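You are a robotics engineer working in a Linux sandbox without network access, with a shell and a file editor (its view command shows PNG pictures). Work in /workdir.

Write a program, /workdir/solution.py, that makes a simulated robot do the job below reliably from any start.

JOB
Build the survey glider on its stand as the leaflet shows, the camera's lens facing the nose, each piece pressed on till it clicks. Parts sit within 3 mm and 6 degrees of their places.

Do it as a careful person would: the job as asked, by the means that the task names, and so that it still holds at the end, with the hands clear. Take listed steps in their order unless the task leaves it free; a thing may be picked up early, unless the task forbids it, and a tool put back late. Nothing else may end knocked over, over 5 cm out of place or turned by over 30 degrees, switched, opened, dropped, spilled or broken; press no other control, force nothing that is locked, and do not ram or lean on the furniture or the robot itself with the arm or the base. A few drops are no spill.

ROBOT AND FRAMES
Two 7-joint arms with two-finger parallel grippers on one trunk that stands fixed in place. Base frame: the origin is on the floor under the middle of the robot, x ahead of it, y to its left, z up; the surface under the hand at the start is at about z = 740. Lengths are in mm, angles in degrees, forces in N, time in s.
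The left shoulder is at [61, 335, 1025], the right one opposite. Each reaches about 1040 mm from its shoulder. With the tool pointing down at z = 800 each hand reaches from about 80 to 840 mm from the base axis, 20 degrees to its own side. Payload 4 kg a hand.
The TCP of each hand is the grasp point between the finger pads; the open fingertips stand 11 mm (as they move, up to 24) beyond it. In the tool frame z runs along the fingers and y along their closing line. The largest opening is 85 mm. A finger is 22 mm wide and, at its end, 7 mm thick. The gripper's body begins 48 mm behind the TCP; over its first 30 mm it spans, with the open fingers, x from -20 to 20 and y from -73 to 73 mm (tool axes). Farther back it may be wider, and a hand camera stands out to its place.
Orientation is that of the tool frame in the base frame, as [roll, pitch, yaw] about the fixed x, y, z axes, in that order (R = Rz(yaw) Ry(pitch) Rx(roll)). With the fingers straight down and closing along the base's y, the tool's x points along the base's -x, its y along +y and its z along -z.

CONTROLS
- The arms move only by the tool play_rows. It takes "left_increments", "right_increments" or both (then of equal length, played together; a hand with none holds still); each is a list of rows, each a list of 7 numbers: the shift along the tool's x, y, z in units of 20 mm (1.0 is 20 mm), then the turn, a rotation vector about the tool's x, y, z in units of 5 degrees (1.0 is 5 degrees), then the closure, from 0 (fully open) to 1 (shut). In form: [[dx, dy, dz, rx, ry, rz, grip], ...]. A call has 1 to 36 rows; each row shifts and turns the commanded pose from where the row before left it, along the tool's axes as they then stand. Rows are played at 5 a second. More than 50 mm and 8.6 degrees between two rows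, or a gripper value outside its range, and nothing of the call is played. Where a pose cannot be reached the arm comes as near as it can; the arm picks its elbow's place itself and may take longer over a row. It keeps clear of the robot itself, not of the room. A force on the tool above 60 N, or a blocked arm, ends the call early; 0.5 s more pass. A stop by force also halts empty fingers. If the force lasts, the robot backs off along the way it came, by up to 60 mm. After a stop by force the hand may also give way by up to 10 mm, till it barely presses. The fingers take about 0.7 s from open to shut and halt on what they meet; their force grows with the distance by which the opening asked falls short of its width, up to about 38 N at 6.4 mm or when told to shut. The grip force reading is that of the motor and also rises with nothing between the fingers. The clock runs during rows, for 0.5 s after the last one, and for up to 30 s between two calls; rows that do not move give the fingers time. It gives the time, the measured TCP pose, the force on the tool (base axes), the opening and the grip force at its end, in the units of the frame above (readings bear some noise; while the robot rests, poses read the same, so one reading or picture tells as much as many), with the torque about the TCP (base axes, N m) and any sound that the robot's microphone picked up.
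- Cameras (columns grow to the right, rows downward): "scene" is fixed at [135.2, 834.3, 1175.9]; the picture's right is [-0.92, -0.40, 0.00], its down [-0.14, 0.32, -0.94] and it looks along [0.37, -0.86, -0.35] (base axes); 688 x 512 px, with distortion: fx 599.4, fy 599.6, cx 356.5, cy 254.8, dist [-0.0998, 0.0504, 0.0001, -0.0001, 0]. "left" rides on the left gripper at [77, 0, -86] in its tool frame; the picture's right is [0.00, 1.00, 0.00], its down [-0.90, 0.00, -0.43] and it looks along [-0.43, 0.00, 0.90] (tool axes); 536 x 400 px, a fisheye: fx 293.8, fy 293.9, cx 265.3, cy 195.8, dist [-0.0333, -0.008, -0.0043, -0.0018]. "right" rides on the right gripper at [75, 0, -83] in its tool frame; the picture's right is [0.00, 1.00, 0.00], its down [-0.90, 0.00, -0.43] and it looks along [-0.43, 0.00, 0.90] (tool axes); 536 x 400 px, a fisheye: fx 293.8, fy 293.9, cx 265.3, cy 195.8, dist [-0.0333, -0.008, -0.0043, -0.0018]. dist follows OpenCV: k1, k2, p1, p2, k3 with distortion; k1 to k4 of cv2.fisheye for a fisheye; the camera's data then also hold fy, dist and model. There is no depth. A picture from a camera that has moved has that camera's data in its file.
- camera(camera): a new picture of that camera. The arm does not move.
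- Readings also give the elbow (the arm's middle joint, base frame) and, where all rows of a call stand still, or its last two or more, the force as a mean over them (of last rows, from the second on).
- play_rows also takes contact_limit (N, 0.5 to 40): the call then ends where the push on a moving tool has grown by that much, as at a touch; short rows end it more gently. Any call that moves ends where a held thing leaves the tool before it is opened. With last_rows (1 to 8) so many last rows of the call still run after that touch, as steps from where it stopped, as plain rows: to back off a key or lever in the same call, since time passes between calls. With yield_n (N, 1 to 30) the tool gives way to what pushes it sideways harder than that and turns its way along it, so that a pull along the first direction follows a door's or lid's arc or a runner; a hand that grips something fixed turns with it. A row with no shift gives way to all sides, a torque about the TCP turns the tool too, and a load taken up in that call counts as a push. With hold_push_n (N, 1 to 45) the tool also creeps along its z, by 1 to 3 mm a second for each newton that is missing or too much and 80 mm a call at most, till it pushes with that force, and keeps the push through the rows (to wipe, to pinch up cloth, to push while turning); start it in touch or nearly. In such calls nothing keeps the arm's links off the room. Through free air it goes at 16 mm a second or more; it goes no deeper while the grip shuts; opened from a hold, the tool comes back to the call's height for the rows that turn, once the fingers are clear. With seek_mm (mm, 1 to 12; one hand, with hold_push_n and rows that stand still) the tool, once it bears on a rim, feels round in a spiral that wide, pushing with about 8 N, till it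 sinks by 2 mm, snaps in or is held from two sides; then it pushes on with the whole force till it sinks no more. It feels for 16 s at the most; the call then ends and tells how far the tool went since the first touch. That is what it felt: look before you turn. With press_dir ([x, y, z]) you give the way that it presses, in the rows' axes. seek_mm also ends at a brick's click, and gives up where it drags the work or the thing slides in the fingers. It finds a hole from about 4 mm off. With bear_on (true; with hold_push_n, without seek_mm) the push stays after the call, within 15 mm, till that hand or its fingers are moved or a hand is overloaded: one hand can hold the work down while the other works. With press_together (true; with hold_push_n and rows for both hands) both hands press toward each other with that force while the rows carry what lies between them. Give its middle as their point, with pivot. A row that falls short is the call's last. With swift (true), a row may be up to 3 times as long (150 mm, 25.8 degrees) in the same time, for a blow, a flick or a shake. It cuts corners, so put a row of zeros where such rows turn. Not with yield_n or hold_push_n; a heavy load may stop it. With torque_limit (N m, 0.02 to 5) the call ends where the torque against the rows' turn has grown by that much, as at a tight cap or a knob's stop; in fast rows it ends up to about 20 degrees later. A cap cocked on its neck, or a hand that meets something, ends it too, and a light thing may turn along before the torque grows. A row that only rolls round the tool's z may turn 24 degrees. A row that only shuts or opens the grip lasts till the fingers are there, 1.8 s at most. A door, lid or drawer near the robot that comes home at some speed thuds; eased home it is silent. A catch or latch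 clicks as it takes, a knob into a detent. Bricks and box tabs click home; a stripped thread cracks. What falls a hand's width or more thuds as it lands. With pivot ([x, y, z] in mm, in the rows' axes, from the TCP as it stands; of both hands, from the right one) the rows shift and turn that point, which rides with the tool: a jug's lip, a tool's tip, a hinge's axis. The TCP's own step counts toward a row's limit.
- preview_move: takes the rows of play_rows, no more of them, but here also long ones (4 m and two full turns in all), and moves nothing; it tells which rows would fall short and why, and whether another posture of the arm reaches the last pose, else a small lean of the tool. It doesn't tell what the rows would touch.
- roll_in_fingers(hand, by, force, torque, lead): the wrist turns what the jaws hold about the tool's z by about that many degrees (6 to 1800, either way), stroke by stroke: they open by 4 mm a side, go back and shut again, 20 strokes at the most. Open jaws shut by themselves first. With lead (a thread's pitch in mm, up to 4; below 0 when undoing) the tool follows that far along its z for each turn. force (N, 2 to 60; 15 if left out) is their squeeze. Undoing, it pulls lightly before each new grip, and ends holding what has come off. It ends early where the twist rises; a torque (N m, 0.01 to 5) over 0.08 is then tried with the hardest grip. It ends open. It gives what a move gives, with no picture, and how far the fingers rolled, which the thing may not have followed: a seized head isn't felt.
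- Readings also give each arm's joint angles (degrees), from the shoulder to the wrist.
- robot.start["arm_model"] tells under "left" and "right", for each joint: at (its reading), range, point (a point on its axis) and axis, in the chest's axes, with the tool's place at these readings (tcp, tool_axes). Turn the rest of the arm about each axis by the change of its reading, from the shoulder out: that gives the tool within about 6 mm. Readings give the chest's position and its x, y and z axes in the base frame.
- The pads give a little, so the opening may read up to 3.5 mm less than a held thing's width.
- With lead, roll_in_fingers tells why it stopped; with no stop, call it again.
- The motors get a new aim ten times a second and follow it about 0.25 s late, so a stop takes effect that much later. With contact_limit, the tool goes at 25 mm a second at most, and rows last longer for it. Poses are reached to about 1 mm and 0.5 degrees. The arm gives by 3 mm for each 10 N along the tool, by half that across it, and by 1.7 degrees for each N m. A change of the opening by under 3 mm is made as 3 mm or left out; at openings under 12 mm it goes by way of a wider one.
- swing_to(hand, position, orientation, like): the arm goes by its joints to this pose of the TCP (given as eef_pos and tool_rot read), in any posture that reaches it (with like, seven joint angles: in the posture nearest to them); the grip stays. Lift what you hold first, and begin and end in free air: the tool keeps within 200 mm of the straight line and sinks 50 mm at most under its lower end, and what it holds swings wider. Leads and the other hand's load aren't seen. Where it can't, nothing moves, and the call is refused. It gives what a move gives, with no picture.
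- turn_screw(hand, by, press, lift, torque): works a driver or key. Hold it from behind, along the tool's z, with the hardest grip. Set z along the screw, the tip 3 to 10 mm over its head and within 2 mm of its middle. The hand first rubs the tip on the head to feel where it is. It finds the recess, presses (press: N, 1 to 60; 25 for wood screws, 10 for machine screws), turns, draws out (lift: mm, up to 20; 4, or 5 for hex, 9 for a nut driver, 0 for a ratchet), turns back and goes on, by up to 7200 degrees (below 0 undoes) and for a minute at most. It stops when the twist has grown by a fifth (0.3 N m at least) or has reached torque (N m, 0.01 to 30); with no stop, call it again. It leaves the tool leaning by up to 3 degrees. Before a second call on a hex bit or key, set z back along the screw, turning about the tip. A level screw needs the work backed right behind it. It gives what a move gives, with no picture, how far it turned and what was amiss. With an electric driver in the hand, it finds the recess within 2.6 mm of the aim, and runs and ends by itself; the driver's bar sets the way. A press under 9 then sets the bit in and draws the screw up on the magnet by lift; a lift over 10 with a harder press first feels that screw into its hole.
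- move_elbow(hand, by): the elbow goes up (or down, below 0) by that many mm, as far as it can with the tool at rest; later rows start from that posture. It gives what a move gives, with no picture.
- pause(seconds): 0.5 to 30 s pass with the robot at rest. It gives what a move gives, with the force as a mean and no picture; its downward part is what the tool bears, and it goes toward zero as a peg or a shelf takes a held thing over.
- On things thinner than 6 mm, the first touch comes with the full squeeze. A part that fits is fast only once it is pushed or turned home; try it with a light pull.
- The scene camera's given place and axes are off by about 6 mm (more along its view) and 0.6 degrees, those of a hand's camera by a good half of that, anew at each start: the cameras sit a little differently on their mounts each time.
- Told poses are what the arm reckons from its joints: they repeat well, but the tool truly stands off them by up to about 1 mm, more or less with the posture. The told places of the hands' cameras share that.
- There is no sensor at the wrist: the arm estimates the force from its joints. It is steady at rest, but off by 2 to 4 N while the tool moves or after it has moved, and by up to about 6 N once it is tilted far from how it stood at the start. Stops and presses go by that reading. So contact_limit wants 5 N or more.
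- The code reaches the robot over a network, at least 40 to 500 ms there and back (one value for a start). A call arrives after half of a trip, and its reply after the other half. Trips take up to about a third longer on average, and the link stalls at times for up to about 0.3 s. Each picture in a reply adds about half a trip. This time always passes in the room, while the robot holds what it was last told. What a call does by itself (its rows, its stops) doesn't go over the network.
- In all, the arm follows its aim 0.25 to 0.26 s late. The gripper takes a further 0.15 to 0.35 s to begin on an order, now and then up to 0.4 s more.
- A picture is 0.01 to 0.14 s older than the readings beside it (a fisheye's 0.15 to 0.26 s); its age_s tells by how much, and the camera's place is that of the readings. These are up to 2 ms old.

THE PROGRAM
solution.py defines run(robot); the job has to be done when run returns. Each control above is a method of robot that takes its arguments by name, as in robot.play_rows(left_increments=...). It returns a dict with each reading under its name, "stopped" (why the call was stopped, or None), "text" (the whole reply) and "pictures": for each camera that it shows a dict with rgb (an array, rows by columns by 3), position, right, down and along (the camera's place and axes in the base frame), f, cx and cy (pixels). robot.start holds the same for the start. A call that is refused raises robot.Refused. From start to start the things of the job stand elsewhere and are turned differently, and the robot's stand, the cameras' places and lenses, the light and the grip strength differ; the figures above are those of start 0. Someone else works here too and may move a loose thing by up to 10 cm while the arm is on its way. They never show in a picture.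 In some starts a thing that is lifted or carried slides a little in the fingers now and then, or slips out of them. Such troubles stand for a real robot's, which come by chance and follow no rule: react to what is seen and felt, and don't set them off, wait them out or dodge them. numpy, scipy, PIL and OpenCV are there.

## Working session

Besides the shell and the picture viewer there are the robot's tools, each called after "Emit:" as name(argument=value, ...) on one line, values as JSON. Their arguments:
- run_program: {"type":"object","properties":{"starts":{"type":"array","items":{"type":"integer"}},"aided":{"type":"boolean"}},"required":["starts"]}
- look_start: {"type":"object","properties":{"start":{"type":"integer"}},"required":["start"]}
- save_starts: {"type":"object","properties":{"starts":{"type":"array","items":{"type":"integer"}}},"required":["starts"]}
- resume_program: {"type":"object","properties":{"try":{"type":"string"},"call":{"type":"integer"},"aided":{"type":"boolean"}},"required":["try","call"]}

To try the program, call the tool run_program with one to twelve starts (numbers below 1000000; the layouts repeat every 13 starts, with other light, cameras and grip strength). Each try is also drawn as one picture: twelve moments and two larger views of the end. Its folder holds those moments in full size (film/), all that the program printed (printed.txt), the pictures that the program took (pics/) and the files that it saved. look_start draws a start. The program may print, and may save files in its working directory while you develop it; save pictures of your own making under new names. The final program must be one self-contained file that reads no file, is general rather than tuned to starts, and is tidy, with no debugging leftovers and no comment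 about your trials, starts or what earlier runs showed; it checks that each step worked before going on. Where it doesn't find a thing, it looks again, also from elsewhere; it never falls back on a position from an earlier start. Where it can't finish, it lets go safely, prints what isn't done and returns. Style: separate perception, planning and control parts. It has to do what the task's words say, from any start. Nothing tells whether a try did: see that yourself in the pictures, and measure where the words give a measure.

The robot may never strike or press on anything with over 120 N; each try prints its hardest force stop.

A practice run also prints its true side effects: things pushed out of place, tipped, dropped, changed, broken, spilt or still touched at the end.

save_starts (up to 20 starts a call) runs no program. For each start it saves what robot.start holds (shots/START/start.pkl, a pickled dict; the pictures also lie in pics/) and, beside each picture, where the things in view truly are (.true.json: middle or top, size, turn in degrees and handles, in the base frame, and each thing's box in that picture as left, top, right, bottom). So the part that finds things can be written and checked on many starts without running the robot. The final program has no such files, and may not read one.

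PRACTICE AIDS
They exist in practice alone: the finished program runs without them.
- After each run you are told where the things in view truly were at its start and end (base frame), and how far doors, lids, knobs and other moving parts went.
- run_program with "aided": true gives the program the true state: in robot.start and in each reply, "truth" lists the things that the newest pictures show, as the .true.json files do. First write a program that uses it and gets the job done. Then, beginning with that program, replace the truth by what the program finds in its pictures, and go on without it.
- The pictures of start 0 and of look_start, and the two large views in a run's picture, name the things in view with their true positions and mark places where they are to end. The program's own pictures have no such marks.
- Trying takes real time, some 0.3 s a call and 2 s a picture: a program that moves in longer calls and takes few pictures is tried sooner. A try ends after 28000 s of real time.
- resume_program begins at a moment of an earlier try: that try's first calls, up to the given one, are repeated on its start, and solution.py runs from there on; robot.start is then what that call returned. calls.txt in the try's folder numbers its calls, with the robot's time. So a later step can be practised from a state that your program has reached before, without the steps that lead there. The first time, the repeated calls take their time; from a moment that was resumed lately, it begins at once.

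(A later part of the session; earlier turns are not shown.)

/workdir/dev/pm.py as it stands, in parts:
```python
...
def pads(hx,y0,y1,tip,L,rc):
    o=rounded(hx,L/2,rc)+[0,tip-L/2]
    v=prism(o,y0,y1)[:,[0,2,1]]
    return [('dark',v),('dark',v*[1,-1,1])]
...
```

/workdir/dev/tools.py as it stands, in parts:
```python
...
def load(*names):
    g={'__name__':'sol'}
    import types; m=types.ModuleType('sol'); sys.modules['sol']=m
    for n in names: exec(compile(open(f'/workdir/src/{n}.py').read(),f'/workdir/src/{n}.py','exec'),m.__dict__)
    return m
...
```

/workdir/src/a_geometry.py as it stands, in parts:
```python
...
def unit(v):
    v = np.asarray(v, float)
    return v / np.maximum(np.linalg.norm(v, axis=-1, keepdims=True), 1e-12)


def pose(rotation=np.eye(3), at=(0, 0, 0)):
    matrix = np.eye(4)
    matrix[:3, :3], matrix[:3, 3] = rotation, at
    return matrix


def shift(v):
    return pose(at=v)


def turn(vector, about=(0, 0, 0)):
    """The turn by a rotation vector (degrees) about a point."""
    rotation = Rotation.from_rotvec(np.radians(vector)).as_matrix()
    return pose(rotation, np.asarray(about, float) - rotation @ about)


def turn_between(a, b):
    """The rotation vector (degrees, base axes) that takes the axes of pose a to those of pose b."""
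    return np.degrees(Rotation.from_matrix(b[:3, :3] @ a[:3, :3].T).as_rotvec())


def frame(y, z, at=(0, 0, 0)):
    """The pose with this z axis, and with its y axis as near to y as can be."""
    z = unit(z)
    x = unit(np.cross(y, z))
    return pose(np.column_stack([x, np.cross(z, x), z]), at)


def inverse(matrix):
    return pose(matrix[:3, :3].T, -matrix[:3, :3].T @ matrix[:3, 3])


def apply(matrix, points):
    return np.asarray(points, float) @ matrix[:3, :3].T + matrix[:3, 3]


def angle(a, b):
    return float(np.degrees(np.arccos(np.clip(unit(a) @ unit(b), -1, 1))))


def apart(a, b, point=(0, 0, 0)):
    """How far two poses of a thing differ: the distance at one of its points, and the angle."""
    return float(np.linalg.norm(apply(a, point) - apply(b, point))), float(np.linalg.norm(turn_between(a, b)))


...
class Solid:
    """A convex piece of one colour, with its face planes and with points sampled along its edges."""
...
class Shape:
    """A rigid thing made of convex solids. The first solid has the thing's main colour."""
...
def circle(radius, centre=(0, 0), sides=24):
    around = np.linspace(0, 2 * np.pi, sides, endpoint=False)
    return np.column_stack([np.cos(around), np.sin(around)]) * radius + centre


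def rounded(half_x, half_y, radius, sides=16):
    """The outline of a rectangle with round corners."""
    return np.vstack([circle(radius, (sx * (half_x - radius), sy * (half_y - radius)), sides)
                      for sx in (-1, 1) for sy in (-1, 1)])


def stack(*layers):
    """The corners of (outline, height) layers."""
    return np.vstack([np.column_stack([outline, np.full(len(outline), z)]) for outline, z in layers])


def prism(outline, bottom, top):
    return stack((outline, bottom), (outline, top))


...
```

View /workdir/v/a.png

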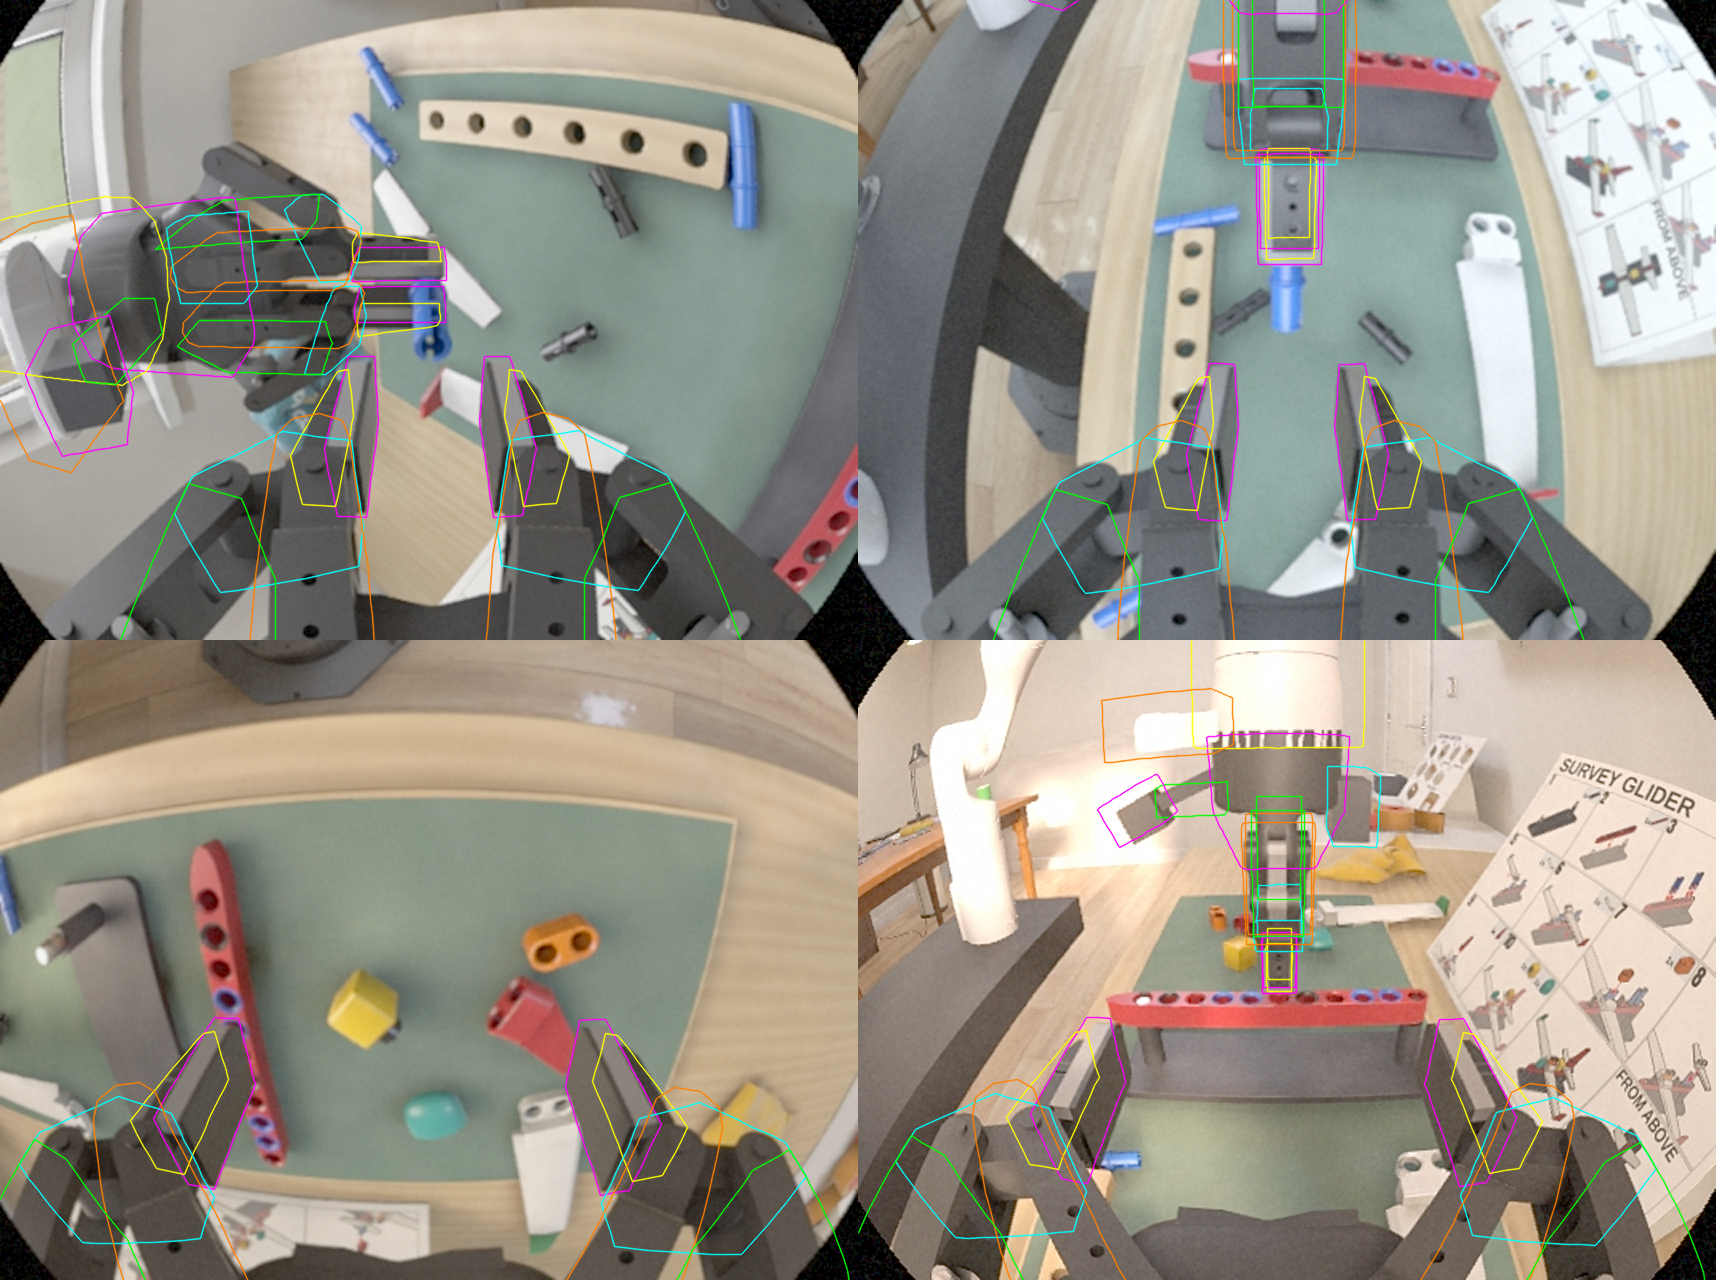

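```bash
cd /workdir; cat > src/b_models.py <<'E'

# ======================================================================================================
# Models: the gripper, the workplace and the kit
# ======================================================================================================

TABLE_TOP, BOARD_TOP = 740.0, 748.6
FULL_OPENING = 85.0


def fingertip(opening):
    """How far the fingertips stand beyond the TCP."""
    return np.sqrt(57.49 ** 2 - (opening / 2 - 5.6) ** 2) - 33.2


def plate(outline, half_thickness):
    """The corners of an outline in y and z, given a thickness along x."""
    return prism(np.array(outline, float), -half_thickness, half_thickness)[:, [2, 0, 1]]


@functools.lru_cache(None)
def gripper(opening):
    """A hand with its camera and wrist, in the tool frame, for a whole number of mm between the pads."""
    h, tip = opening / 2, fingertip(opening)
    knee = (55 + 7 * np.sqrt(opening / FULL_OPENING), -70 - 24 * opening / FULL_OPENING)
    finger = [plate([(h, tip), (h + 7, tip), (h + 7, tip - 37.5), (h, tip - 37.5)], 11),
              plate([(h + 7, tip - 2), (h + 10, tip - 3), (h + 15, tip - 37), (h + 7, tip - 37)], 8),
              plate([(h + 1, tip - 38), (h + 16, tip - 37), (h + 30, tip - 52), (h + 1, tip - 52)], 14),
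              plate(np.vstack([circle(6.5, (h + 7, tip - 45), 8), circle(7, (13, -84), 8)]), 19.5),
              plate(np.vstack([circle(7, (h + 26, tip - 57), 8), circle(7, knee, 8), [(24, -96)]]), 14)]
    body = [stack((rounded(20, 38, 5, 4), -72), (circle(38, sides=12), -95), (circle(40, sides=12), -140)),
            prism(circle(48, sides=12), -350, -135),
            box((-54, -30), (-22, 22), (-120, -80)),
            box((30, 84), (-47, 47), (-165, -133))]
    camera = [box((30, 68), (-8, 8), (-122, -98)),
              apply(shift((82, 0, -97)) @ turn((0, -25.5, 0)), box((-16, 16), (-16, 16), (-16, 8)))]
    pieces = finger + [corners * [1, -1, 1] for corners in finger] + body + camera
    return Shape([Solid("dark", corners, 3 if i < 10 else 12) for i, corners in enumerate(pieces)])


@functools.lru_cache(None)
def fingers(opening):
    """What a hand's own camera sees of it."""
    return Shape(gripper(opening).solids[:11])


def hub(bottom=0.0, top=19.6):
    """A piece with round ends that goes over two pins."""
    def ends(radius):
        return np.vstack([circle(radius, (10, 0)), circle(radius, (-10, 0))])
    return stack((ends(8.9), bottom), (ends(9.4), bottom + 0.5), (ends(9.4), top - 0.5), (ends(8.9), top))


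def aerofoil(y, front, back, thickness):
    chord = back - front
    return [[front, y, 0], [back, y, 0], [front, y, 0.45 * thickness], [front + 0.15 * chord, y, thickness],
            [front + 0.4 * chord, y, thickness], [back, y, 1]]


BOARD = Shape([Solid("board", box((-146, 146), (-386, 386), (-1, 0)), 12)])
RACK = Shape([Solid("wood", box((-15, 15), (-100, 100), (0, 12.4)), 4)])
RACK_ON_BOARD = shift((-112, -215, 0))
LEAFLET = Shape([Solid(None, [(x, y, z) for y in (-195, 195) for x, z in ((180, -10), (330, 270), (400, -10))], 30)])
TABLE = Shape([Solid(None, box((0, 1500), (-1200, 1200), (TABLE_TOP - 50, TABLE_TOP)), 1000)])
E
cat > src/d_arms.py <<'E'

# ======================================================================================================
# Planning: reach and paths
# ======================================================================================================

SIDE = {"left": 1, "right": -1}
SHOULDER = np.array([61.0, 335.0, 1025.0])
UPPER_ARM, FOREARM, WRIST_TO_TCP = 420.8, 314.3, 309.5
SWIVELS = np.array([5.0, 15, 25, 35, 45, 60])


def other(hand):
    return "left" if hand == "right" else "right"


def signed_angles(a, b, axis):
    return np.degrees(np.arctan2((np.cross(a, b) * axis).sum(-1), (a * b).sum(-1)))


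@dataclass
class Posture:
    """A way for an arm to hold a pose. The strain is 0 in comfort and over 1 out of reach."""
    joints: np.ndarray
    elbow: np.ndarray
    wrist: np.ndarray
    strain: float


def posture(hand, tool):
    """The easiest posture with the elbow up and a little out. The right arm mirrors the left one."""
    mirror = np.diag([1, SIDE[hand], 1, 1])
    tool = mirror @ tool @ mirror
    wrist = tool[:3, 3] - WRIST_TO_TCP * tool[:3, 2]
    span, line = np.linalg.norm(wrist - SHOULDER), unit(wrist - SHOULDER)
    along = np.clip((UPPER_ARM ** 2 - FOREARM ** 2 + span ** 2) / (2 * span), 0, UPPER_ARM - 0.1)
    up = unit(Z - line * line[2])
    around = np.outer(np.cos(np.radians(SWIVELS)), up) + np.outer(np.sin(np.radians(SWIVELS)), np.cross(up, line))
    elbows = SHOULDER + along * line + np.sqrt(UPPER_ARM ** 2 - along ** 2) * around
    upper, fore, point = unit(elbows - SHOULDER), unit(wrist - elbows), tool[:3, 2]
    lift, bend, nod = unit(np.cross(Z, upper)), unit(np.cross(upper, fore)), unit(np.cross(fore, point))
    joints = np.column_stack([signed_angles(lift, Y, Z), signed_angles(Z, upper, lift),
                              signed_angles(lift, bend, upper), signed_angles(upper, fore, bend),
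                              signed_angles(bend, nod, fore), signed_angles(fore, point, nod),
                              signed_angles(nod, -tool[:3, 1], point)])
    rise = np.degrees(np.arcsin(line[2]) + np.arccos(along / UPPER_ARM))
    strains = [(np.abs(joints[:, 4]) - 70) / 60, (joints[:, 5] - 95) / 18, (30 - joints[:, 5]) / 20,
               (np.abs(joints[:, 6]) - 120) / 42, (np.abs(SWIVELS - 25) - 10) / 40]
    common = max(0, (span - 690) / 41, (330 - span) / 65, (rise - 78) / 20)
    strains = np.maximum(np.max(strains, 0), common)
    best = np.argmin(strains + np.abs(SWIVELS - 25) / 1000)
    return Posture(joints[best], apply(mirror, elbows[best]), apply(mirror, wrist), float(strains[best]))


def home(hand):
    """Where a hand waits, high up on its own side."""
    return frame(SIDE[hand] * X * -1, -Z, (480, 370 * SIDE[hand], 1060))


def between(start, goal, step, step_angle, long_way=False):
    """Poses from start to goal: the fingers swing the short way, and the hand rolls about them either way."""
    axis = np.cross(start[:3, 2], goal[:3, 2])
    swing = unit(axis) * angle(start[:3, 2], goal[:3, 2])
    roll = signed_angles((turn(swing) @ start)[:3, 0], goal[:3, 0], goal[:3, 2])
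    roll -= 360 * np.sign(roll) * long_way
    way = goal[:3, 3] - start[:3, 3]
    count = int(np.ceil(max(np.linalg.norm(way) / step, np.hypot(roll, np.linalg.norm(swing)) / step_angle, 1)))
    return [pose((turn(swing * s) @ start @ turn(Z * roll * s))[:3, :3], start[:3, 3] + way * s)
            for s in np.arange(count + 1) / count]
E
cat > dev/elb.py <<'E'
from tools import *
S=load('a_geometry','b_models','d_arms'); from sol import *
def toolpose(r,h): return pose(Rotation.from_euler('xyz',r[h+'_tool_rot'],degrees=True).as_matrix(),r[h+'_eef_pos'])
for s in (0,1,3):
    r=pickle.load(open(f'shots/{s}/start.pkl','rb'))
    for h in SIDE:
        p=posture(h,toolpose(r,h)); print(np.round(p.joints),np.round(r[h+'_joint angles']),round(p.strain,2))
for h in SIDE: p=posture(h,home(h)); print(home(h).round(1),p)
t=time.time()
for i in range(200): posture('left',home('left'))
print((time.time()-t)/200)
E
python3 dev/elb.py
```

```text
[ -6.  30. -64.  77.  27.  89. 125.] [ 14.  21. -24.  77.   9.  84. 142.] 0.11
[-37.  30. -92.  91.  31.  90. 125.] [-32.  21. -73.  90.  20.  84. 139.] 0.25
[-23.  39. -72.  86.  38.  82. 130.] [-14.  32. -49.  85.  24.  74. 143.] 0.25
[-33.  37. -77.  90.  36.  82. 133.] [-28.  32. -65.  89.  30.  78. 141.] 0.31
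[ -6.  31. -63.  81.  28.  84. 123.] [ 14.  23. -26.  81.  10.  79. 140.] 0.07
[-48.  43. -92.  83.  43.  96. 142.] [  40.   27.   69.   84.  -25.   86. -151.] 0.62
[[ 0.00e+00 -1.00e+00 -0.00e+00  4.80e+02]
 [-1.00e+00  0.00e+00 -0.00e+00  3.70e+02]
 [ 0.00e+00  0.00e+00 -1.00e+00  1.06e+03]
 [ 0.00e+00  0.00e+00  0.00e+00  1.00e+00]] Posture(joints=array([-43.79134007,  22.77382847, -57.61874706,  85.74862692,
        19.27353187,  82.0455862 ,  75.5403588 ]), elbow=array([ 178.58409199,  447.7249794 , 1412.99445915]), wrist=array([ 480. ,  370. , 1369.5]), strain=0.0)
[[ 0.00e+00  1.00e+00 -0.00e+00  4.80e+02]
 [ 1.00e+00  0.00e+00 -0.00e+00 -3.70e+02]
 [ 0.00e+00  0.00e+00 -1.00e+00  1.06e+03]
 [ 0.00e+00  0.00e+00  0.00e+00  1.00e+00]] Posture(joints=array([-43.79134007,  22.77382847, -57.61874706,  85.74862692,
        19.27353187,  82.0455862 ,  75.5403588 ]), elbow=array([ 178.58409199, -447.7249794 , 1412.99445915]), wrist=array([ 480. , -370. , 1369.5]), strain=0.0)
0.0003414762020111084
```

```bash
cd /workdir; cat > src/f_control.py <<'E'

# ======================================================================================================
# Control
# ======================================================================================================

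class Mishap(Exception):
    """A step did not go as planned."""


class Rig:
    """Moves the two arms and keeps their latest readings."""

    def __init__(self, robot):
        self.robot, self.reading = robot, robot.start
        self.aim = {hand: self.tool(hand) for hand in SIDE}
        self.closure = dict.fromkeys(SIDE, 0.0)

    def tool(self, hand):
        rotation = Rotation.from_euler("xyz", self.reading[f"{hand}_tool_rot"], degrees=True)
        return pose(rotation.as_matrix(), self.reading[f"{hand}_eef_pos"])

    def opening(self, hand):
        return float(self.reading[f"{hand}_grip_width"])

    def joints(self, hand):
        return np.array(self.reading[f"{hand}_joint angles"])

    def rows(self, hand, poses):
        steps = [inverse(a) @ b for a, b in zip(poses, poses[1:])]
        return [[*map(float, step[:3, 3] / 20), *map(float, turn_between(np.eye(4), step) / 5), self.closure[hand]]
                for step in steps]

    def still(self, hand, count):
        return [[0.0] * 6 + [self.closure[hand]] for _ in range(count)]

    def play(self, hand, rows, **options):
        """Plays rows, and tells whether all of them ran."""
        for first in range(0, len(rows), 36):
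            self.reading = self.robot.play_rows(**{f"{hand}_increments": rows[first:first + 36]}, **options)
            if self.reading["stopped"] or "out of reach" in self.reading["text"]:
                self.aim[hand] = self.tool(hand)
                return False
        return True

    def move(self, hand, goal, step=40.0, long_way=False, **options):
        """Goes straight to a pose, and tells whether it got there."""
        poses = between(self.aim[hand], goal, step, min(8.0, step / 3), long_way)
        ran = self.play(hand, self.rows(hand, poses) + self.still(hand, 2), **options)
        tool = self.tool(hand)
        distance, twist = apart(tool, goal)
        arrived = ran and distance < 4 and twist < 3
        self.aim[hand] = between(goal, tool, distance / 1.9 + 1e-6, 90)[1] if arrived else tool
        return arrived

    def swing(self, hand, goal):
        """Goes by the joints to a pose in free air, in the easiest posture."""
        orientation = Rotation.from_matrix(goal[:3, :3]).as_euler("xyz", degrees=True)
        self.reading = self.robot.swing_to(hand=hand, position=goal[:3, 3].tolist(), orientation=orientation.tolist(),
                                           like=posture(hand, goal).joints.tolist())
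        self.aim[hand] = self.tool(hand)
E
cat > dev/exp9.py <<'E'
import pickle
def run(robot):
    rig=Rig(robot); shots=[]
    def shot(h,name):
        p=robot.camera(camera=h)['pictures'][h]; shots.append(dict(name=name,cam=h,pic=p,read={k:v for k,v in rig.reading.items() if k!='pictures'}))
    for h in SIDE: shots.append(dict(name='start',cam=h,pic=robot.start['pictures'][h],read={k:v for k,v in rig.reading.items() if k!='pictures'}))
    log=open('log.txt','w')
    def st(h,tag,goal): print(h[0],tag,rig.reading['t'],np.round(rig.joints(h)),np.round(posture(h,rig.tool(h)).joints),np.round(apart(goal,rig.tool(h)),1),rig.reading['stopped'],file=log)
    for h in SIDE:
        t=rig.tool(h); g=shift((0,0,1070-t[2,3]))@t; rig.move(h,g); st(h,'up',g)
    for h in ('right','left'):
        try: rig.swing(h,home(h))
        except robot.Refused as e: print('refused',e)
        st(h,'swing',home(h))
    for h in SIDE:
        for x,y in ((540,440),(450,310),(560,180),(440,50)):
            g=pose(home(h)[:3,:3],(x,y*SIDE[h],1040)); rig.move(h,g); st(h,'st',g); shot(h,'survey')
        rig.move(h,home(h)); st(h,'home',home(h))
    pickle.dump(shots,open('shots.pkl','wb')); log.close()
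E
cat src/a_geometry.py src/b_models.py src/d_arms.py src/f_control.py dev/exp9.py > solution.py
```

```text
(no output)
```

Emit:
run_program(starts=[1,2,3,4,5,6])

```text
start 1: the program ran to its end; ended at 39 s after 22 calls; force stops 0; side effects: none; picture: runs/010_start1/film.png
truly, at the start (base frame, mm): glider stand middle [508.0, -10.0, 783.0], turned -90.0 degrees; fuselage beam middle [444.0, 93.0, 759.0], turned -99.0 degrees; long jumbo pin middle [355.0, 11.0, 755.0], turned -120.0 degrees; long jumbo pin middle [465.0, -175.0, 756.0], turned -10.0 degrees; long jumbo pin middle [434.0, -300.0, 756.0], turned 72.0 degrees; long jumbo pin middle [422.0, -243.0, 756.0], turned -24.0 degrees; short jumbo pin middle [454.0, -232.0, 756.0], turned 43.0 degrees; short jumbo pin middle [431.0, -355.0, 756.0], turned -64.0 degrees; green-tipped wing middle [612.0, 319.0, 762.0], turned -88.0 degrees; red-tipped wing middle [598.0, -211.0, 762.0], turned -92.0 degrees; wing clamp middle [459.0, 336.0, 759.0], turned 150.0 degrees; tailplane middle [521.0, -244.0, 759.0], turned -85.0 degrees; tail fin middle [516.0, 335.0, 756.0], turned 99.0 degrees; canopy middle [429.0, 164.0, 760.0], turned 152.0 degrees; camera pod middle [493.0, 236.0, 764.0], turned -20.0 degrees; glider board middle [500.0, -10.0, 750.0], turned -90.0 degrees
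truly, at the end (base frame, mm): glider stand middle [508.0, -10.0, 783.0], turned -90.0 degrees; fuselage beam middle [444.0, 93.0, 759.0], turned -99.0 degrees; long jumbo pin middle [355.0, 11.0, 755.0], turned -120.0 degrees; long jumbo pin middle [465.0, -175.0, 756.0], turned -10.0 degrees; long jumbo pin middle [434.0, -300.0, 756.0], turned 72.0 degrees; long jumbo pin middle [422.0, -243.0, 756.0], turned -24.0 degrees; short jumbo pin middle [454.0, -232.0, 756.0], turned 43.0 degrees; short jumbo pin middle [431.0, -355.0, 756.0], turned -64.0 degrees; green-tipped wing middle [612.0, 319.0, 762.0], turned -88.0 degrees; red-tipped wing middle [598.0, -211.0, 762.0], turned -92.0 degrees; wing clamp middle [459.0, 336.0, 759.0], turned 150.0 degrees; tailplane middle [521.0, -244.0, 759.0], turned -85.0 degrees; tail fin middle [516.0, 335.0, 756.0], turned 99.0 degrees; canopy middle [429.0, 164.0, 760.0], turned 152.0 degrees; camera pod middle [493.0, 236.0, 764.0], turned -20.0 degrees; teal t-shirt middle [693.0, -511.0, 772.0], its own corners (two of the hem, then the upper outer ends) [[614.0, -515.0, 741.0], [686.0, -507.0, 741.0], [742.0, -609.0, 741.0], [638.0, -434.0, 741.0]], the middle of its top edge [777.0, -533.0, 745.0], 21% lying open

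start 2: the program ran to its end; ended at 33 s after 22 calls; force stops 0; side effects: none; picture: runs/010_start2/film.png
truly, at the start (base frame, mm): glider stand middle [658.0, -10.0, 783.0], turned -90.0 degrees; fuselage beam middle [679.0, 64.0, 759.0], turned 89.0 degrees; long jumbo pin middle [528.0, 143.0, 756.0], turned -63.0 degrees; long jumbo pin middle [612.0, -193.0, 756.0], turned 60.0 degrees; long jumbo pin middle [522.0, -362.0, 756.0], turned 11.0 degrees; long jumbo pin middle [649.0, -368.0, 756.0], turned -60.0 degrees; short jumbo pin middle [639.0, -311.0, 756.0], turned -76.0 degrees; short jumbo pin middle [585.0, -298.0, 756.0], turned 65.0 degrees; green-tipped wing middle [743.0, 246.0, 762.0], turned -88.0 degrees; red-tipped wing middle [748.0, -210.0, 762.0], turned -92.0 degrees; wing clamp middle [571.0, 228.0, 759.0], turned -114.0 degrees; tailplane middle [670.0, -215.0, 759.0], turned -87.0 degrees; tail fin middle [579.0, 303.0, 756.0], turned 167.0 degrees; canopy middle [611.0, 163.0, 760.0], turned -51.0 degrees; camera pod middle [660.0, 251.0, 764.0], turned 54.0 degrees; glider board middle [650.0, -10.0, 750.0], turned -90.0 degrees
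truly, at the end (base frame, mm): glider stand middle [658.0, -10.0, 783.0], turned -90.0 degrees; fuselage beam middle [679.0, 64.0, 759.0], turned 89.0 degrees; long jumbo pin middle [528.0, 143.0, 756.0], turned -63.0 degrees; long jumbo pin middle [612.0, -193.0, 756.0], turned 60.0 degrees; long jumbo pin middle [522.0, -362.0, 756.0], turned 11.0 degrees; long jumbo pin middle [649.0, -368.0, 756.0], turned -60.0 degrees; short jumbo pin middle [639.0, -311.0, 756.0], turned -76.0 degrees; short jumbo pin middle [585.0, -298.0, 756.0], turned 65.0 degrees; green-tipped wing middle [743.0, 246.0, 762.0], turned -88.0 degrees; red-tipped wing middle [748.0, -210.0, 762.0], turned -92.0 degrees; wing clamp middle [571.0, 228.0, 759.0], turned -114.0 degrees; tailplane middle [670.0, -215.0, 759.0], turned -87.0 degrees; tail fin middle [579.0, 303.0, 756.0], turned 167.0 degrees; canopy middle [611.0, 163.0, 760.0], turned -51.0 degrees; camera pod middle [660.0, 251.0, 764.0], turned 54.0 degrees

start 3: the program ran to its end; ended at 44 s after 22 calls; force stops 0; side effects: none; picture: runs/010_start3/film.png
truly, at the start (base frame, mm): glider stand middle [458.0, -10.0, 783.0], turned -90.0 degrees; fuselage beam middle [440.0, 82.0, 759.0], turned -90.0 degrees; long jumbo pin middle [316.0, -91.0, 756.0], turned 24.0 degrees; long jumbo pin middle [393.0, -379.0, 756.0], turned 62.0 degrees; long jumbo pin middle [445.0, -184.0, 756.0], turned 75.0 degrees; long jumbo pin middle [378.0, -316.0, 756.0], turned -68.0 degrees; short jumbo pin middle [369.0, -169.0, 756.0], turned -37.0 degrees; short jumbo pin middle [490.0, -200.0, 756.0], turned -29.0 degrees; green-tipped wing middle [543.0, 246.0, 762.0], turned -88.0 degrees; red-tipped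 wing middle [548.0, -210.0, 762.0], turned -92.0 degrees; wing clamp middle [372.0, 347.0, 759.0], turned -160.0 degrees; tailplane middle [453.0, -299.0, 759.0], turned 105.0 degrees; tail fin middle [446.0, 315.0, 756.0], turned -113.0 degrees; canopy middle [370.0, 226.0, 760.0], turned 16.0 degrees; camera pod middle [476.0, 181.0, 764.0], turned 137.0 degrees; glider board middle [450.0, -10.0, 750.0], turned -90.0 degrees
truly, at the end (base frame, mm): glider stand middle [458.0, -10.0, 783.0], turned -90.0 degrees; fuselage beam middle [440.0, 82.0, 759.0], turned -90.0 degrees; long jumbo pin middle [316.0, -91.0, 756.0], turned 24.0 degrees; long jumbo pin middle [393.0, -379.0, 756.0], turned 62.0 degrees; long jumbo pin middle [445.0, -184.0, 756.0], turned 75.0 degrees; long jumbo pin middle [378.0, -316.0, 756.0], turned -68.0 degrees; short jumbo pin middle [369.0, -169.0, 756.0], turned -37.0 degrees; short jumbo pin middle [490.0, -200.0, 756.0], turned -29.0 degrees; green-tipped wing middle [543.0, 246.0, 762.0], turned -88.0 degrees; red-tipped wing middle [548.0, -210.0, 762.0], turned -92.0 degrees; wing clamp middle [372.0, 347.0, 759.0], turned -160.0 degrees; tailplane middle [453.0, -299.0, 759.0], turned 105.0 degrees; tail fin middle [446.0, 315.0, 756.0], turned -113.0 degrees; canopy middle [370.0, 226.0, 760.0], turned 16.0 degrees; camera pod middle [476.0, 181.0, 764.0], turned 137.0 degrees; teal t-shirt middle [643.0, -510.0, 772.0], its own corners (two of the hem, then the upper outer ends) [[564.0, -515.0, 741.0], [636.0, -506.0, 741.0], [693.0, -609.0, 741.0], [588.0, -434.0, 741.0]], the middle of its top edge [727.0, -533.0, 745.0], 21% lying open

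start 4: the program ran to its end; ended at 38 s after 22 calls; force stops 0; side effects: none; picture: runs/010_start4/film.png
truly, at the start (base frame, mm): glider stand middle [508.0, 40.0, 783.0], turned -90.0 degrees; fuselage beam middle [490.0, 132.0, 759.0], turned -90.0 degrees; long jumbo pin middle [342.0, -170.0, 753.0], turned -144.0 degrees; long jumbo pin middle [451.0, -210.0, 756.0], turned -42.0 degrees; long jumbo pin middle [428.0, -299.0, 756.0], turned -28.0 degrees; long jumbo pin middle [415.0, -208.0, 756.0], turned -8.0 degrees; short jumbo pin middle [358.0, -240.0, 756.0], turned -16.0 degrees; short jumbo pin middle [447.0, -135.0, 756.0], turned 2.0 degrees; green-tipped wing middle [593.0, 296.0, 762.0], turned -88.0 degrees; red-tipped wing middle [598.0, -160.0, 762.0], turned -92.0 degrees; wing clamp middle [424.0, 311.0, 759.0], turned -89.0 degrees; tailplane middle [507.0, -295.0, 759.0], turned 86.0 degrees; tail fin middle [467.0, 273.0, 756.0], turned 174.0 degrees; canopy middle [494.0, 393.0, 760.0], turned 113.0 degrees; camera pod middle [416.0, 367.0, 764.0], turned 51.0 degrees; glider board middle [500.0, 40.0, 750.0], turned -90.0 degrees
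truly, at the end (base frame, mm): glider stand middle [508.0, 40.0, 783.0], turned -90.0 degrees; fuselage beam middle [490.0, 132.0, 759.0], turned -90.0 degrees; long jumbo pin middle [342.0, -170.0, 753.0], turned -144.0 degrees; long jumbo pin middle [451.0, -210.0, 756.0], turned -42.0 degrees; long jumbo pin middle [428.0, -299.0, 756.0], turned -28.0 degrees; long jumbo pin middle [415.0, -208.0, 756.0], turned -8.0 degrees; short jumbo pin middle [358.0, -240.0, 756.0], turned -16.0 degrees; short jumbo pin middle [447.0, -135.0, 756.0], turned 2.0 degrees; green-tipped wing middle [593.0, 296.0, 762.0], turned -88.0 degrees; red-tipped wing middle [598.0, -160.0, 762.0], turned -92.0 degrees; wing clamp middle [424.0, 311.0, 759.0], turned -89.0 degrees; tailplane middle [507.0, -295.0, 759.0], turned 86.0 degrees; tail fin middle [467.0, 273.0, 756.0], turned 174.0 degrees; canopy middle [494.0, 393.0, 760.0], turned 113.0 degrees; camera pod middle [416.0, 367.0, 764.0], turned 51.0 degrees; teal t-shirt middle [693.0, -460.0, 772.0], its own corners (two of the hem, then the upper outer ends) [[614.0, -465.0, 741.0], [686.0, -456.0, 741.0], [743.0, -559.0, 741.0], [638.0, -384.0, 741.0]], the middle of its top edge [777.0, -483.0, 745.0], 21% lying open

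start 5: the program ran to its end; ended at 42 s after 22 calls; force stops 0; side effects: none; picture: runs/010_start5/film.png
truly, at the start (base frame, mm): glider stand middle [458.0, -60.0, 783.0], turned -90.0 degrees; fuselage beam middle [437.0, 64.0, 759.0], turned -90.0 degrees; long jumbo pin middle [265.0, -235.0, 747.0], turned -4.0 degrees; long jumbo pin middle [352.0, -436.0, 756.0], turned 62.0 degrees; long jumbo pin middle [460.0, -229.0, 756.0], turned -30.0 degrees; long jumbo pin middle [338.0, -360.0, 779.0], turned -90.0 degrees; short jumbo pin middle [384.0, -222.0, 756.0], turned -18.0 degrees; short jumbo pin middle [335.0, -395.0, 756.0], turned -70.0 degrees; green-tipped wing middle [539.0, 194.0, 762.0], turned 80.0 degrees; red-tipped wing middle [548.0, -261.0, 762.0], turned -92.0 degrees; wing clamp middle [449.0, 109.0, 759.0], turned 83.0 degrees; tailplane middle [427.0, -341.0, 759.0], turned -128.0 degrees; tail fin middle [435.0, 323.0, 752.0], turned 100.0 degrees; canopy middle [428.0, 257.0, 760.0], turned 8.0 degrees; camera pod middle [461.0, 171.0, 764.0], turned 90.0 degrees; glider board middle [450.0, -60.0, 750.0], turned -90.0 degrees
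truly, at the end (base frame, mm): glider stand middle [458.0, -60.0, 783.0], turned -90.0 degrees; fuselage beam middle [437.0, 64.0, 759.0], turned -90.0 degrees; long jumbo pin middle [265.0, -235.0, 747.0], turned -4.0 degrees; long jumbo pin middle [352.0, -436.0, 756.0], turned 62.0 degrees; long jumbo pin middle [460.0, -229.0, 756.0], turned -30.0 degrees; long jumbo pin middle [338.0, -360.0, 779.0], turned -90.0 degrees; short jumbo pin middle [384.0, -222.0, 756.0], turned -18.0 degrees; short jumbo pin middle [335.0, -395.0, 756.0], turned -70.0 degrees; green-tipped wing middle [539.0, 194.0, 762.0], turned 80.0 degrees; red-tipped wing middle [548.0, -261.0, 762.0], turned -92.0 degrees; wing clamp middle [449.0, 109.0, 759.0], turned 83.0 degrees; tailplane middle [427.0, -341.0, 759.0], turned -128.0 degrees; tail fin middle [435.0, 323.0, 752.0], turned 100.0 degrees; canopy middle [428.0, 257.0, 760.0], turned 8.0 degrees; camera pod middle [461.0, 171.0, 764.0], turned 90.0 degrees; duster middle [631.0, 464.0, 758.0], its own corners [[725.0, 516.0, 745.0], [722.0, 429.0, 750.0], [540.0, 457.0, 741.0], [593.0, 550.0, 741.0]], 25% lying open

start 6: the program ran to its end; ended at 37 s after 22 calls; force stops 0; side effects: none; picture: runs/010_start6/film.png
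truly, at the start (base frame, mm): glider stand middle [394.0, 86.0, 783.0], turned -95.0 degrees; fuselage beam middle [388.0, 215.0, 759.0], turned 91.0 degrees; long jumbo pin middle [262.0, 167.0, 756.0], turned -77.0 degrees; long jumbo pin middle [272.0, -312.0, 747.0], turned -82.0 degrees; long jumbo pin middle [345.0, -178.0, 756.0], turned -20.0 degrees; long jumbo pin middle [430.0, -241.0, 756.0], turned 136.0 degrees; short jumbo pin middle [339.0, -274.0, 757.0], turned 19.0 degrees; short jumbo pin middle [342.0, -126.0, 757.0], turned -36.0 degrees; green-tipped wing middle [485.0, 353.0, 762.0], turned -89.0 degrees; red-tipped wing middle [484.0, -103.0, 762.0], turned -93.0 degrees; wing clamp middle [282.0, 387.0, 759.0], turned -137.0 degrees; tailplane middle [406.0, -106.0, 759.0], turned -88.0 degrees; tail fin middle [357.0, 476.0, 755.0], turned 85.0 degrees; canopy middle [365.0, 385.0, 760.0], turned -59.0 degrees; camera pod middle [320.0, 300.0, 764.0], turned -118.0 degrees; glider board middle [388.0, 99.0, 750.0], turned -91.0 degrees
truly, at the end (base frame, mm): glider stand middle [394.0, 86.0, 783.0], turned -95.0 degrees; fuselage beam middle [388.0, 215.0, 759.0], turned 91.0 degrees; long jumbo pin middle [262.0, 167.0, 756.0], turned -77.0 degrees; long jumbo pin middle [272.0, -312.0, 747.0], turned -82.0 degrees; long jumbo pin middle [345.0, -178.0, 756.0], turned -20.0 degrees; long jumbo pin middle [430.0, -241.0, 756.0], turned 136.0 degrees; short jumbo pin middle [339.0, -274.0, 757.0], turned 19.0 degrees; short jumbo pin middle [342.0, -126.0, 757.0], turned -36.0 degrees; green-tipped wing middle [485.0, 353.0, 762.0], turned -89.0 degrees; red-tipped wing middle [484.0, -103.0, 762.0], turned -93.0 degrees; wing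 clamp middle [282.0, 387.0, 759.0], turned -137.0 degrees; tailplane middle [406.0, -106.0, 759.0], turned -88.0 degrees; tail fin middle [357.0, 476.0, 755.0], turned 85.0 degrees; canopy middle [365.0, 385.0, 760.0], turned -59.0 degrees; camera pod middle [320.0, 300.0, 764.0], turned -118.0 degrees; teal t-shirt middle [593.0, -410.0, 772.0], its own corners (two of the hem, then the upper outer ends) [[514.0, -415.0, 741.0], [586.0, -406.0, 741.0], [643.0, -509.0, 741.0], [538.0, -334.0, 741.0]], the middle of its top edge [677.0, -433.0, 745.0], 21% lying open
```

```bash
cd /workdir; ls runs; cat runs/*_start3/log.txt; ls runs/*_start3/pics | head -20
```

```text
002_start0
003_start0
004_start0
005_start0
006_start18
007_start13
008_start15
008_start20
010_start1
010_start2
010_start3
010_start4
010_start5
010_start6
l up 1.2 [ 14.  22. -26.  77.   9.  83. 141.] [ -5.  30. -64.  77.  27.  89. 124.] [0.1 0.1] None
r up 2.6 [  40.   27.   69.   83.  -25.   87. -152.] [-48.  42. -92.  82.  43.  98. 142.] [0.3 0.1] None
r swing 14.9 [-42.  24. -55.  84.  20.  82.  77.] [-44.  23. -58.  86.  19.  82.  76.] [0.7 0.3] None
l swing 19.2 [-43.  25. -57.  84.  21.  82.  75.] [-44.  23. -57.  86.  19.  82.  75.] [0.5 0.2] None
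l st 20.9 [-41.  35. -53.  73.  27.  85.  82.] [-38.  30. -44.  75.  21.  83.  85.] [0.8 0.1] None
l st 23.2 [-40.  21. -59.  93.  18.  76.  69.] [-44.  21. -66.  94.  20.  77.  66.] [0.8 0.4] None
l st 25.6 [ -8.  38. -50.  66.  28.  87.  53.] [ -4.  34. -40.  67.  21.  85.  57.] [1.  0.2] None
l st 28.1 [  6.  32. -52.  77.  25.  83.  33.] [  9.  29. -47.  78.  21.  82.  35.] [0.2 0.2] None
l home 31.4 [-43.  24. -56.  84.  20.  82.  76.] [-44.  23. -58.  86.  19.  82.  75.] [0.8 0.4] None
r st 33.1 [-40.  34. -50.  73.  26.  84.  83.] [-38.  30. -44.  75.  21.  83.  85.] [1.1 0.4] None
r st 35.4 [-38.  20. -57.  93.  18.  76.  69.] [-43.  21. -65.  94.  20.  78.  65.] [0.5 0.4] None
r st 37.9 [ -7.  38. -48.  66.  27.  87.  54.] [ -3.  34. -40.  67.  21.  86.  57.] [0.1 0.2] None
r st 40.3 [  7.  31. -51.  77.  24.  83.  33.] [  9.  29. -47.  78.  21.  82.  35.] [0.5 0.3] None
r home 43.6 [-42.  24. -55.  84.  20.  82.  77.] [-44.  23. -58.  86.  19.  82.  75.] [1.4 0.2] None
000_left.json
000_left.png
000_right.json
000_right.png
000_scene.json
000_scene.png
008_left.json
008_left.png
010_left.json
010_left.png
012_left.json
012_left.png
015_left.json
015_left.png
019_right.json
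019_right.png
021_right.json
021_right.png
023_right.json
023_right.png
```

```bash
cd /workdir; python3 - <<'E'
import pickle,cv2,numpy as np
A=pickle.load(open('runs/010_start5/shots.pkl','rb'))[2:]
B=pickle.load(open('runs/010_start2/shots.pkl','rb'))[2:]
ims=[s['pic']['rgb'][:,:,::-1] for s in (A[0],A[3],A[5],B[1],B[4],B[7])]
cv2.imwrite('v/a.png',np.vstack([np.hstack(ims[:3]),np.hstack(ims[3:])]))
E
grep -o '"name": "[^"]*"' -h shots/*/pics/*.true.json | sort | uniq -c; grep -h -o '{"name": "[^"]*leaflet[^}]*}' shots/*/pics/*.true.json | head -5
```

```text
     99 "name": "camera pod"
     99 "name": "canopy"
     99 "name": "fuselage beam"
     75 "name": "glider board"
      9 "name": "glider leaflet"
     99 "name": "glider stand"
     99 "name": "green-tipped wing"
    396 "name": "long jumbo pin"
     99 "name": "red-tipped wing"
    198 "name": "short jumbo pin"
     99 "name": "tail fin"
     99 "name": "tailplane"
     15 "name": "teal t-shirt"
     99 "name": "wing clamp"
{"name": "glider leaflet", "centre": [742.0, -176.0, 873.0], "size": [420.0, 193.0, 265.0], "yaw": -97.0, "tilt": 0, "foot_top_z": [740.0, 1005.0], "box": [2, 207, 257, 400]}
{"name": "glider leaflet", "centre": [742.0, -176.0, 873.0], "size": [420.0, 193.0, 265.0], "yaw": -97.0, "tilt": 0, "foot_top_z": [740.0, 1005.0], "box": [182, 203, 497, 429]}
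{"name": "glider leaflet", "centre": [742.0, -176.0, 873.0], "size": [420.0, 193.0, 265.0], "yaw": -97.0, "tilt": 0, "foot_top_z": [740.0, 1005.0], "box": [116, 114, 321, 298]}
{"name": "glider leaflet", "centre": [728.0, -65.0, 873.0], "size": [420.0, 193.0, 265.0], "yaw": -93.0, "tilt": 0, "foot_top_z": [740.0, 1005.0], "box": [-24, 193, 314, 435]}
{"name": "glider leaflet", "centre": [728.0, -65.0, 873.0], "size": [420.0, 193.0, 265.0], "yaw": -93.0, "tilt": 0, "foot_top_z": [740.0, 1005.0], "box": [283, 213, 569, 457]}
```

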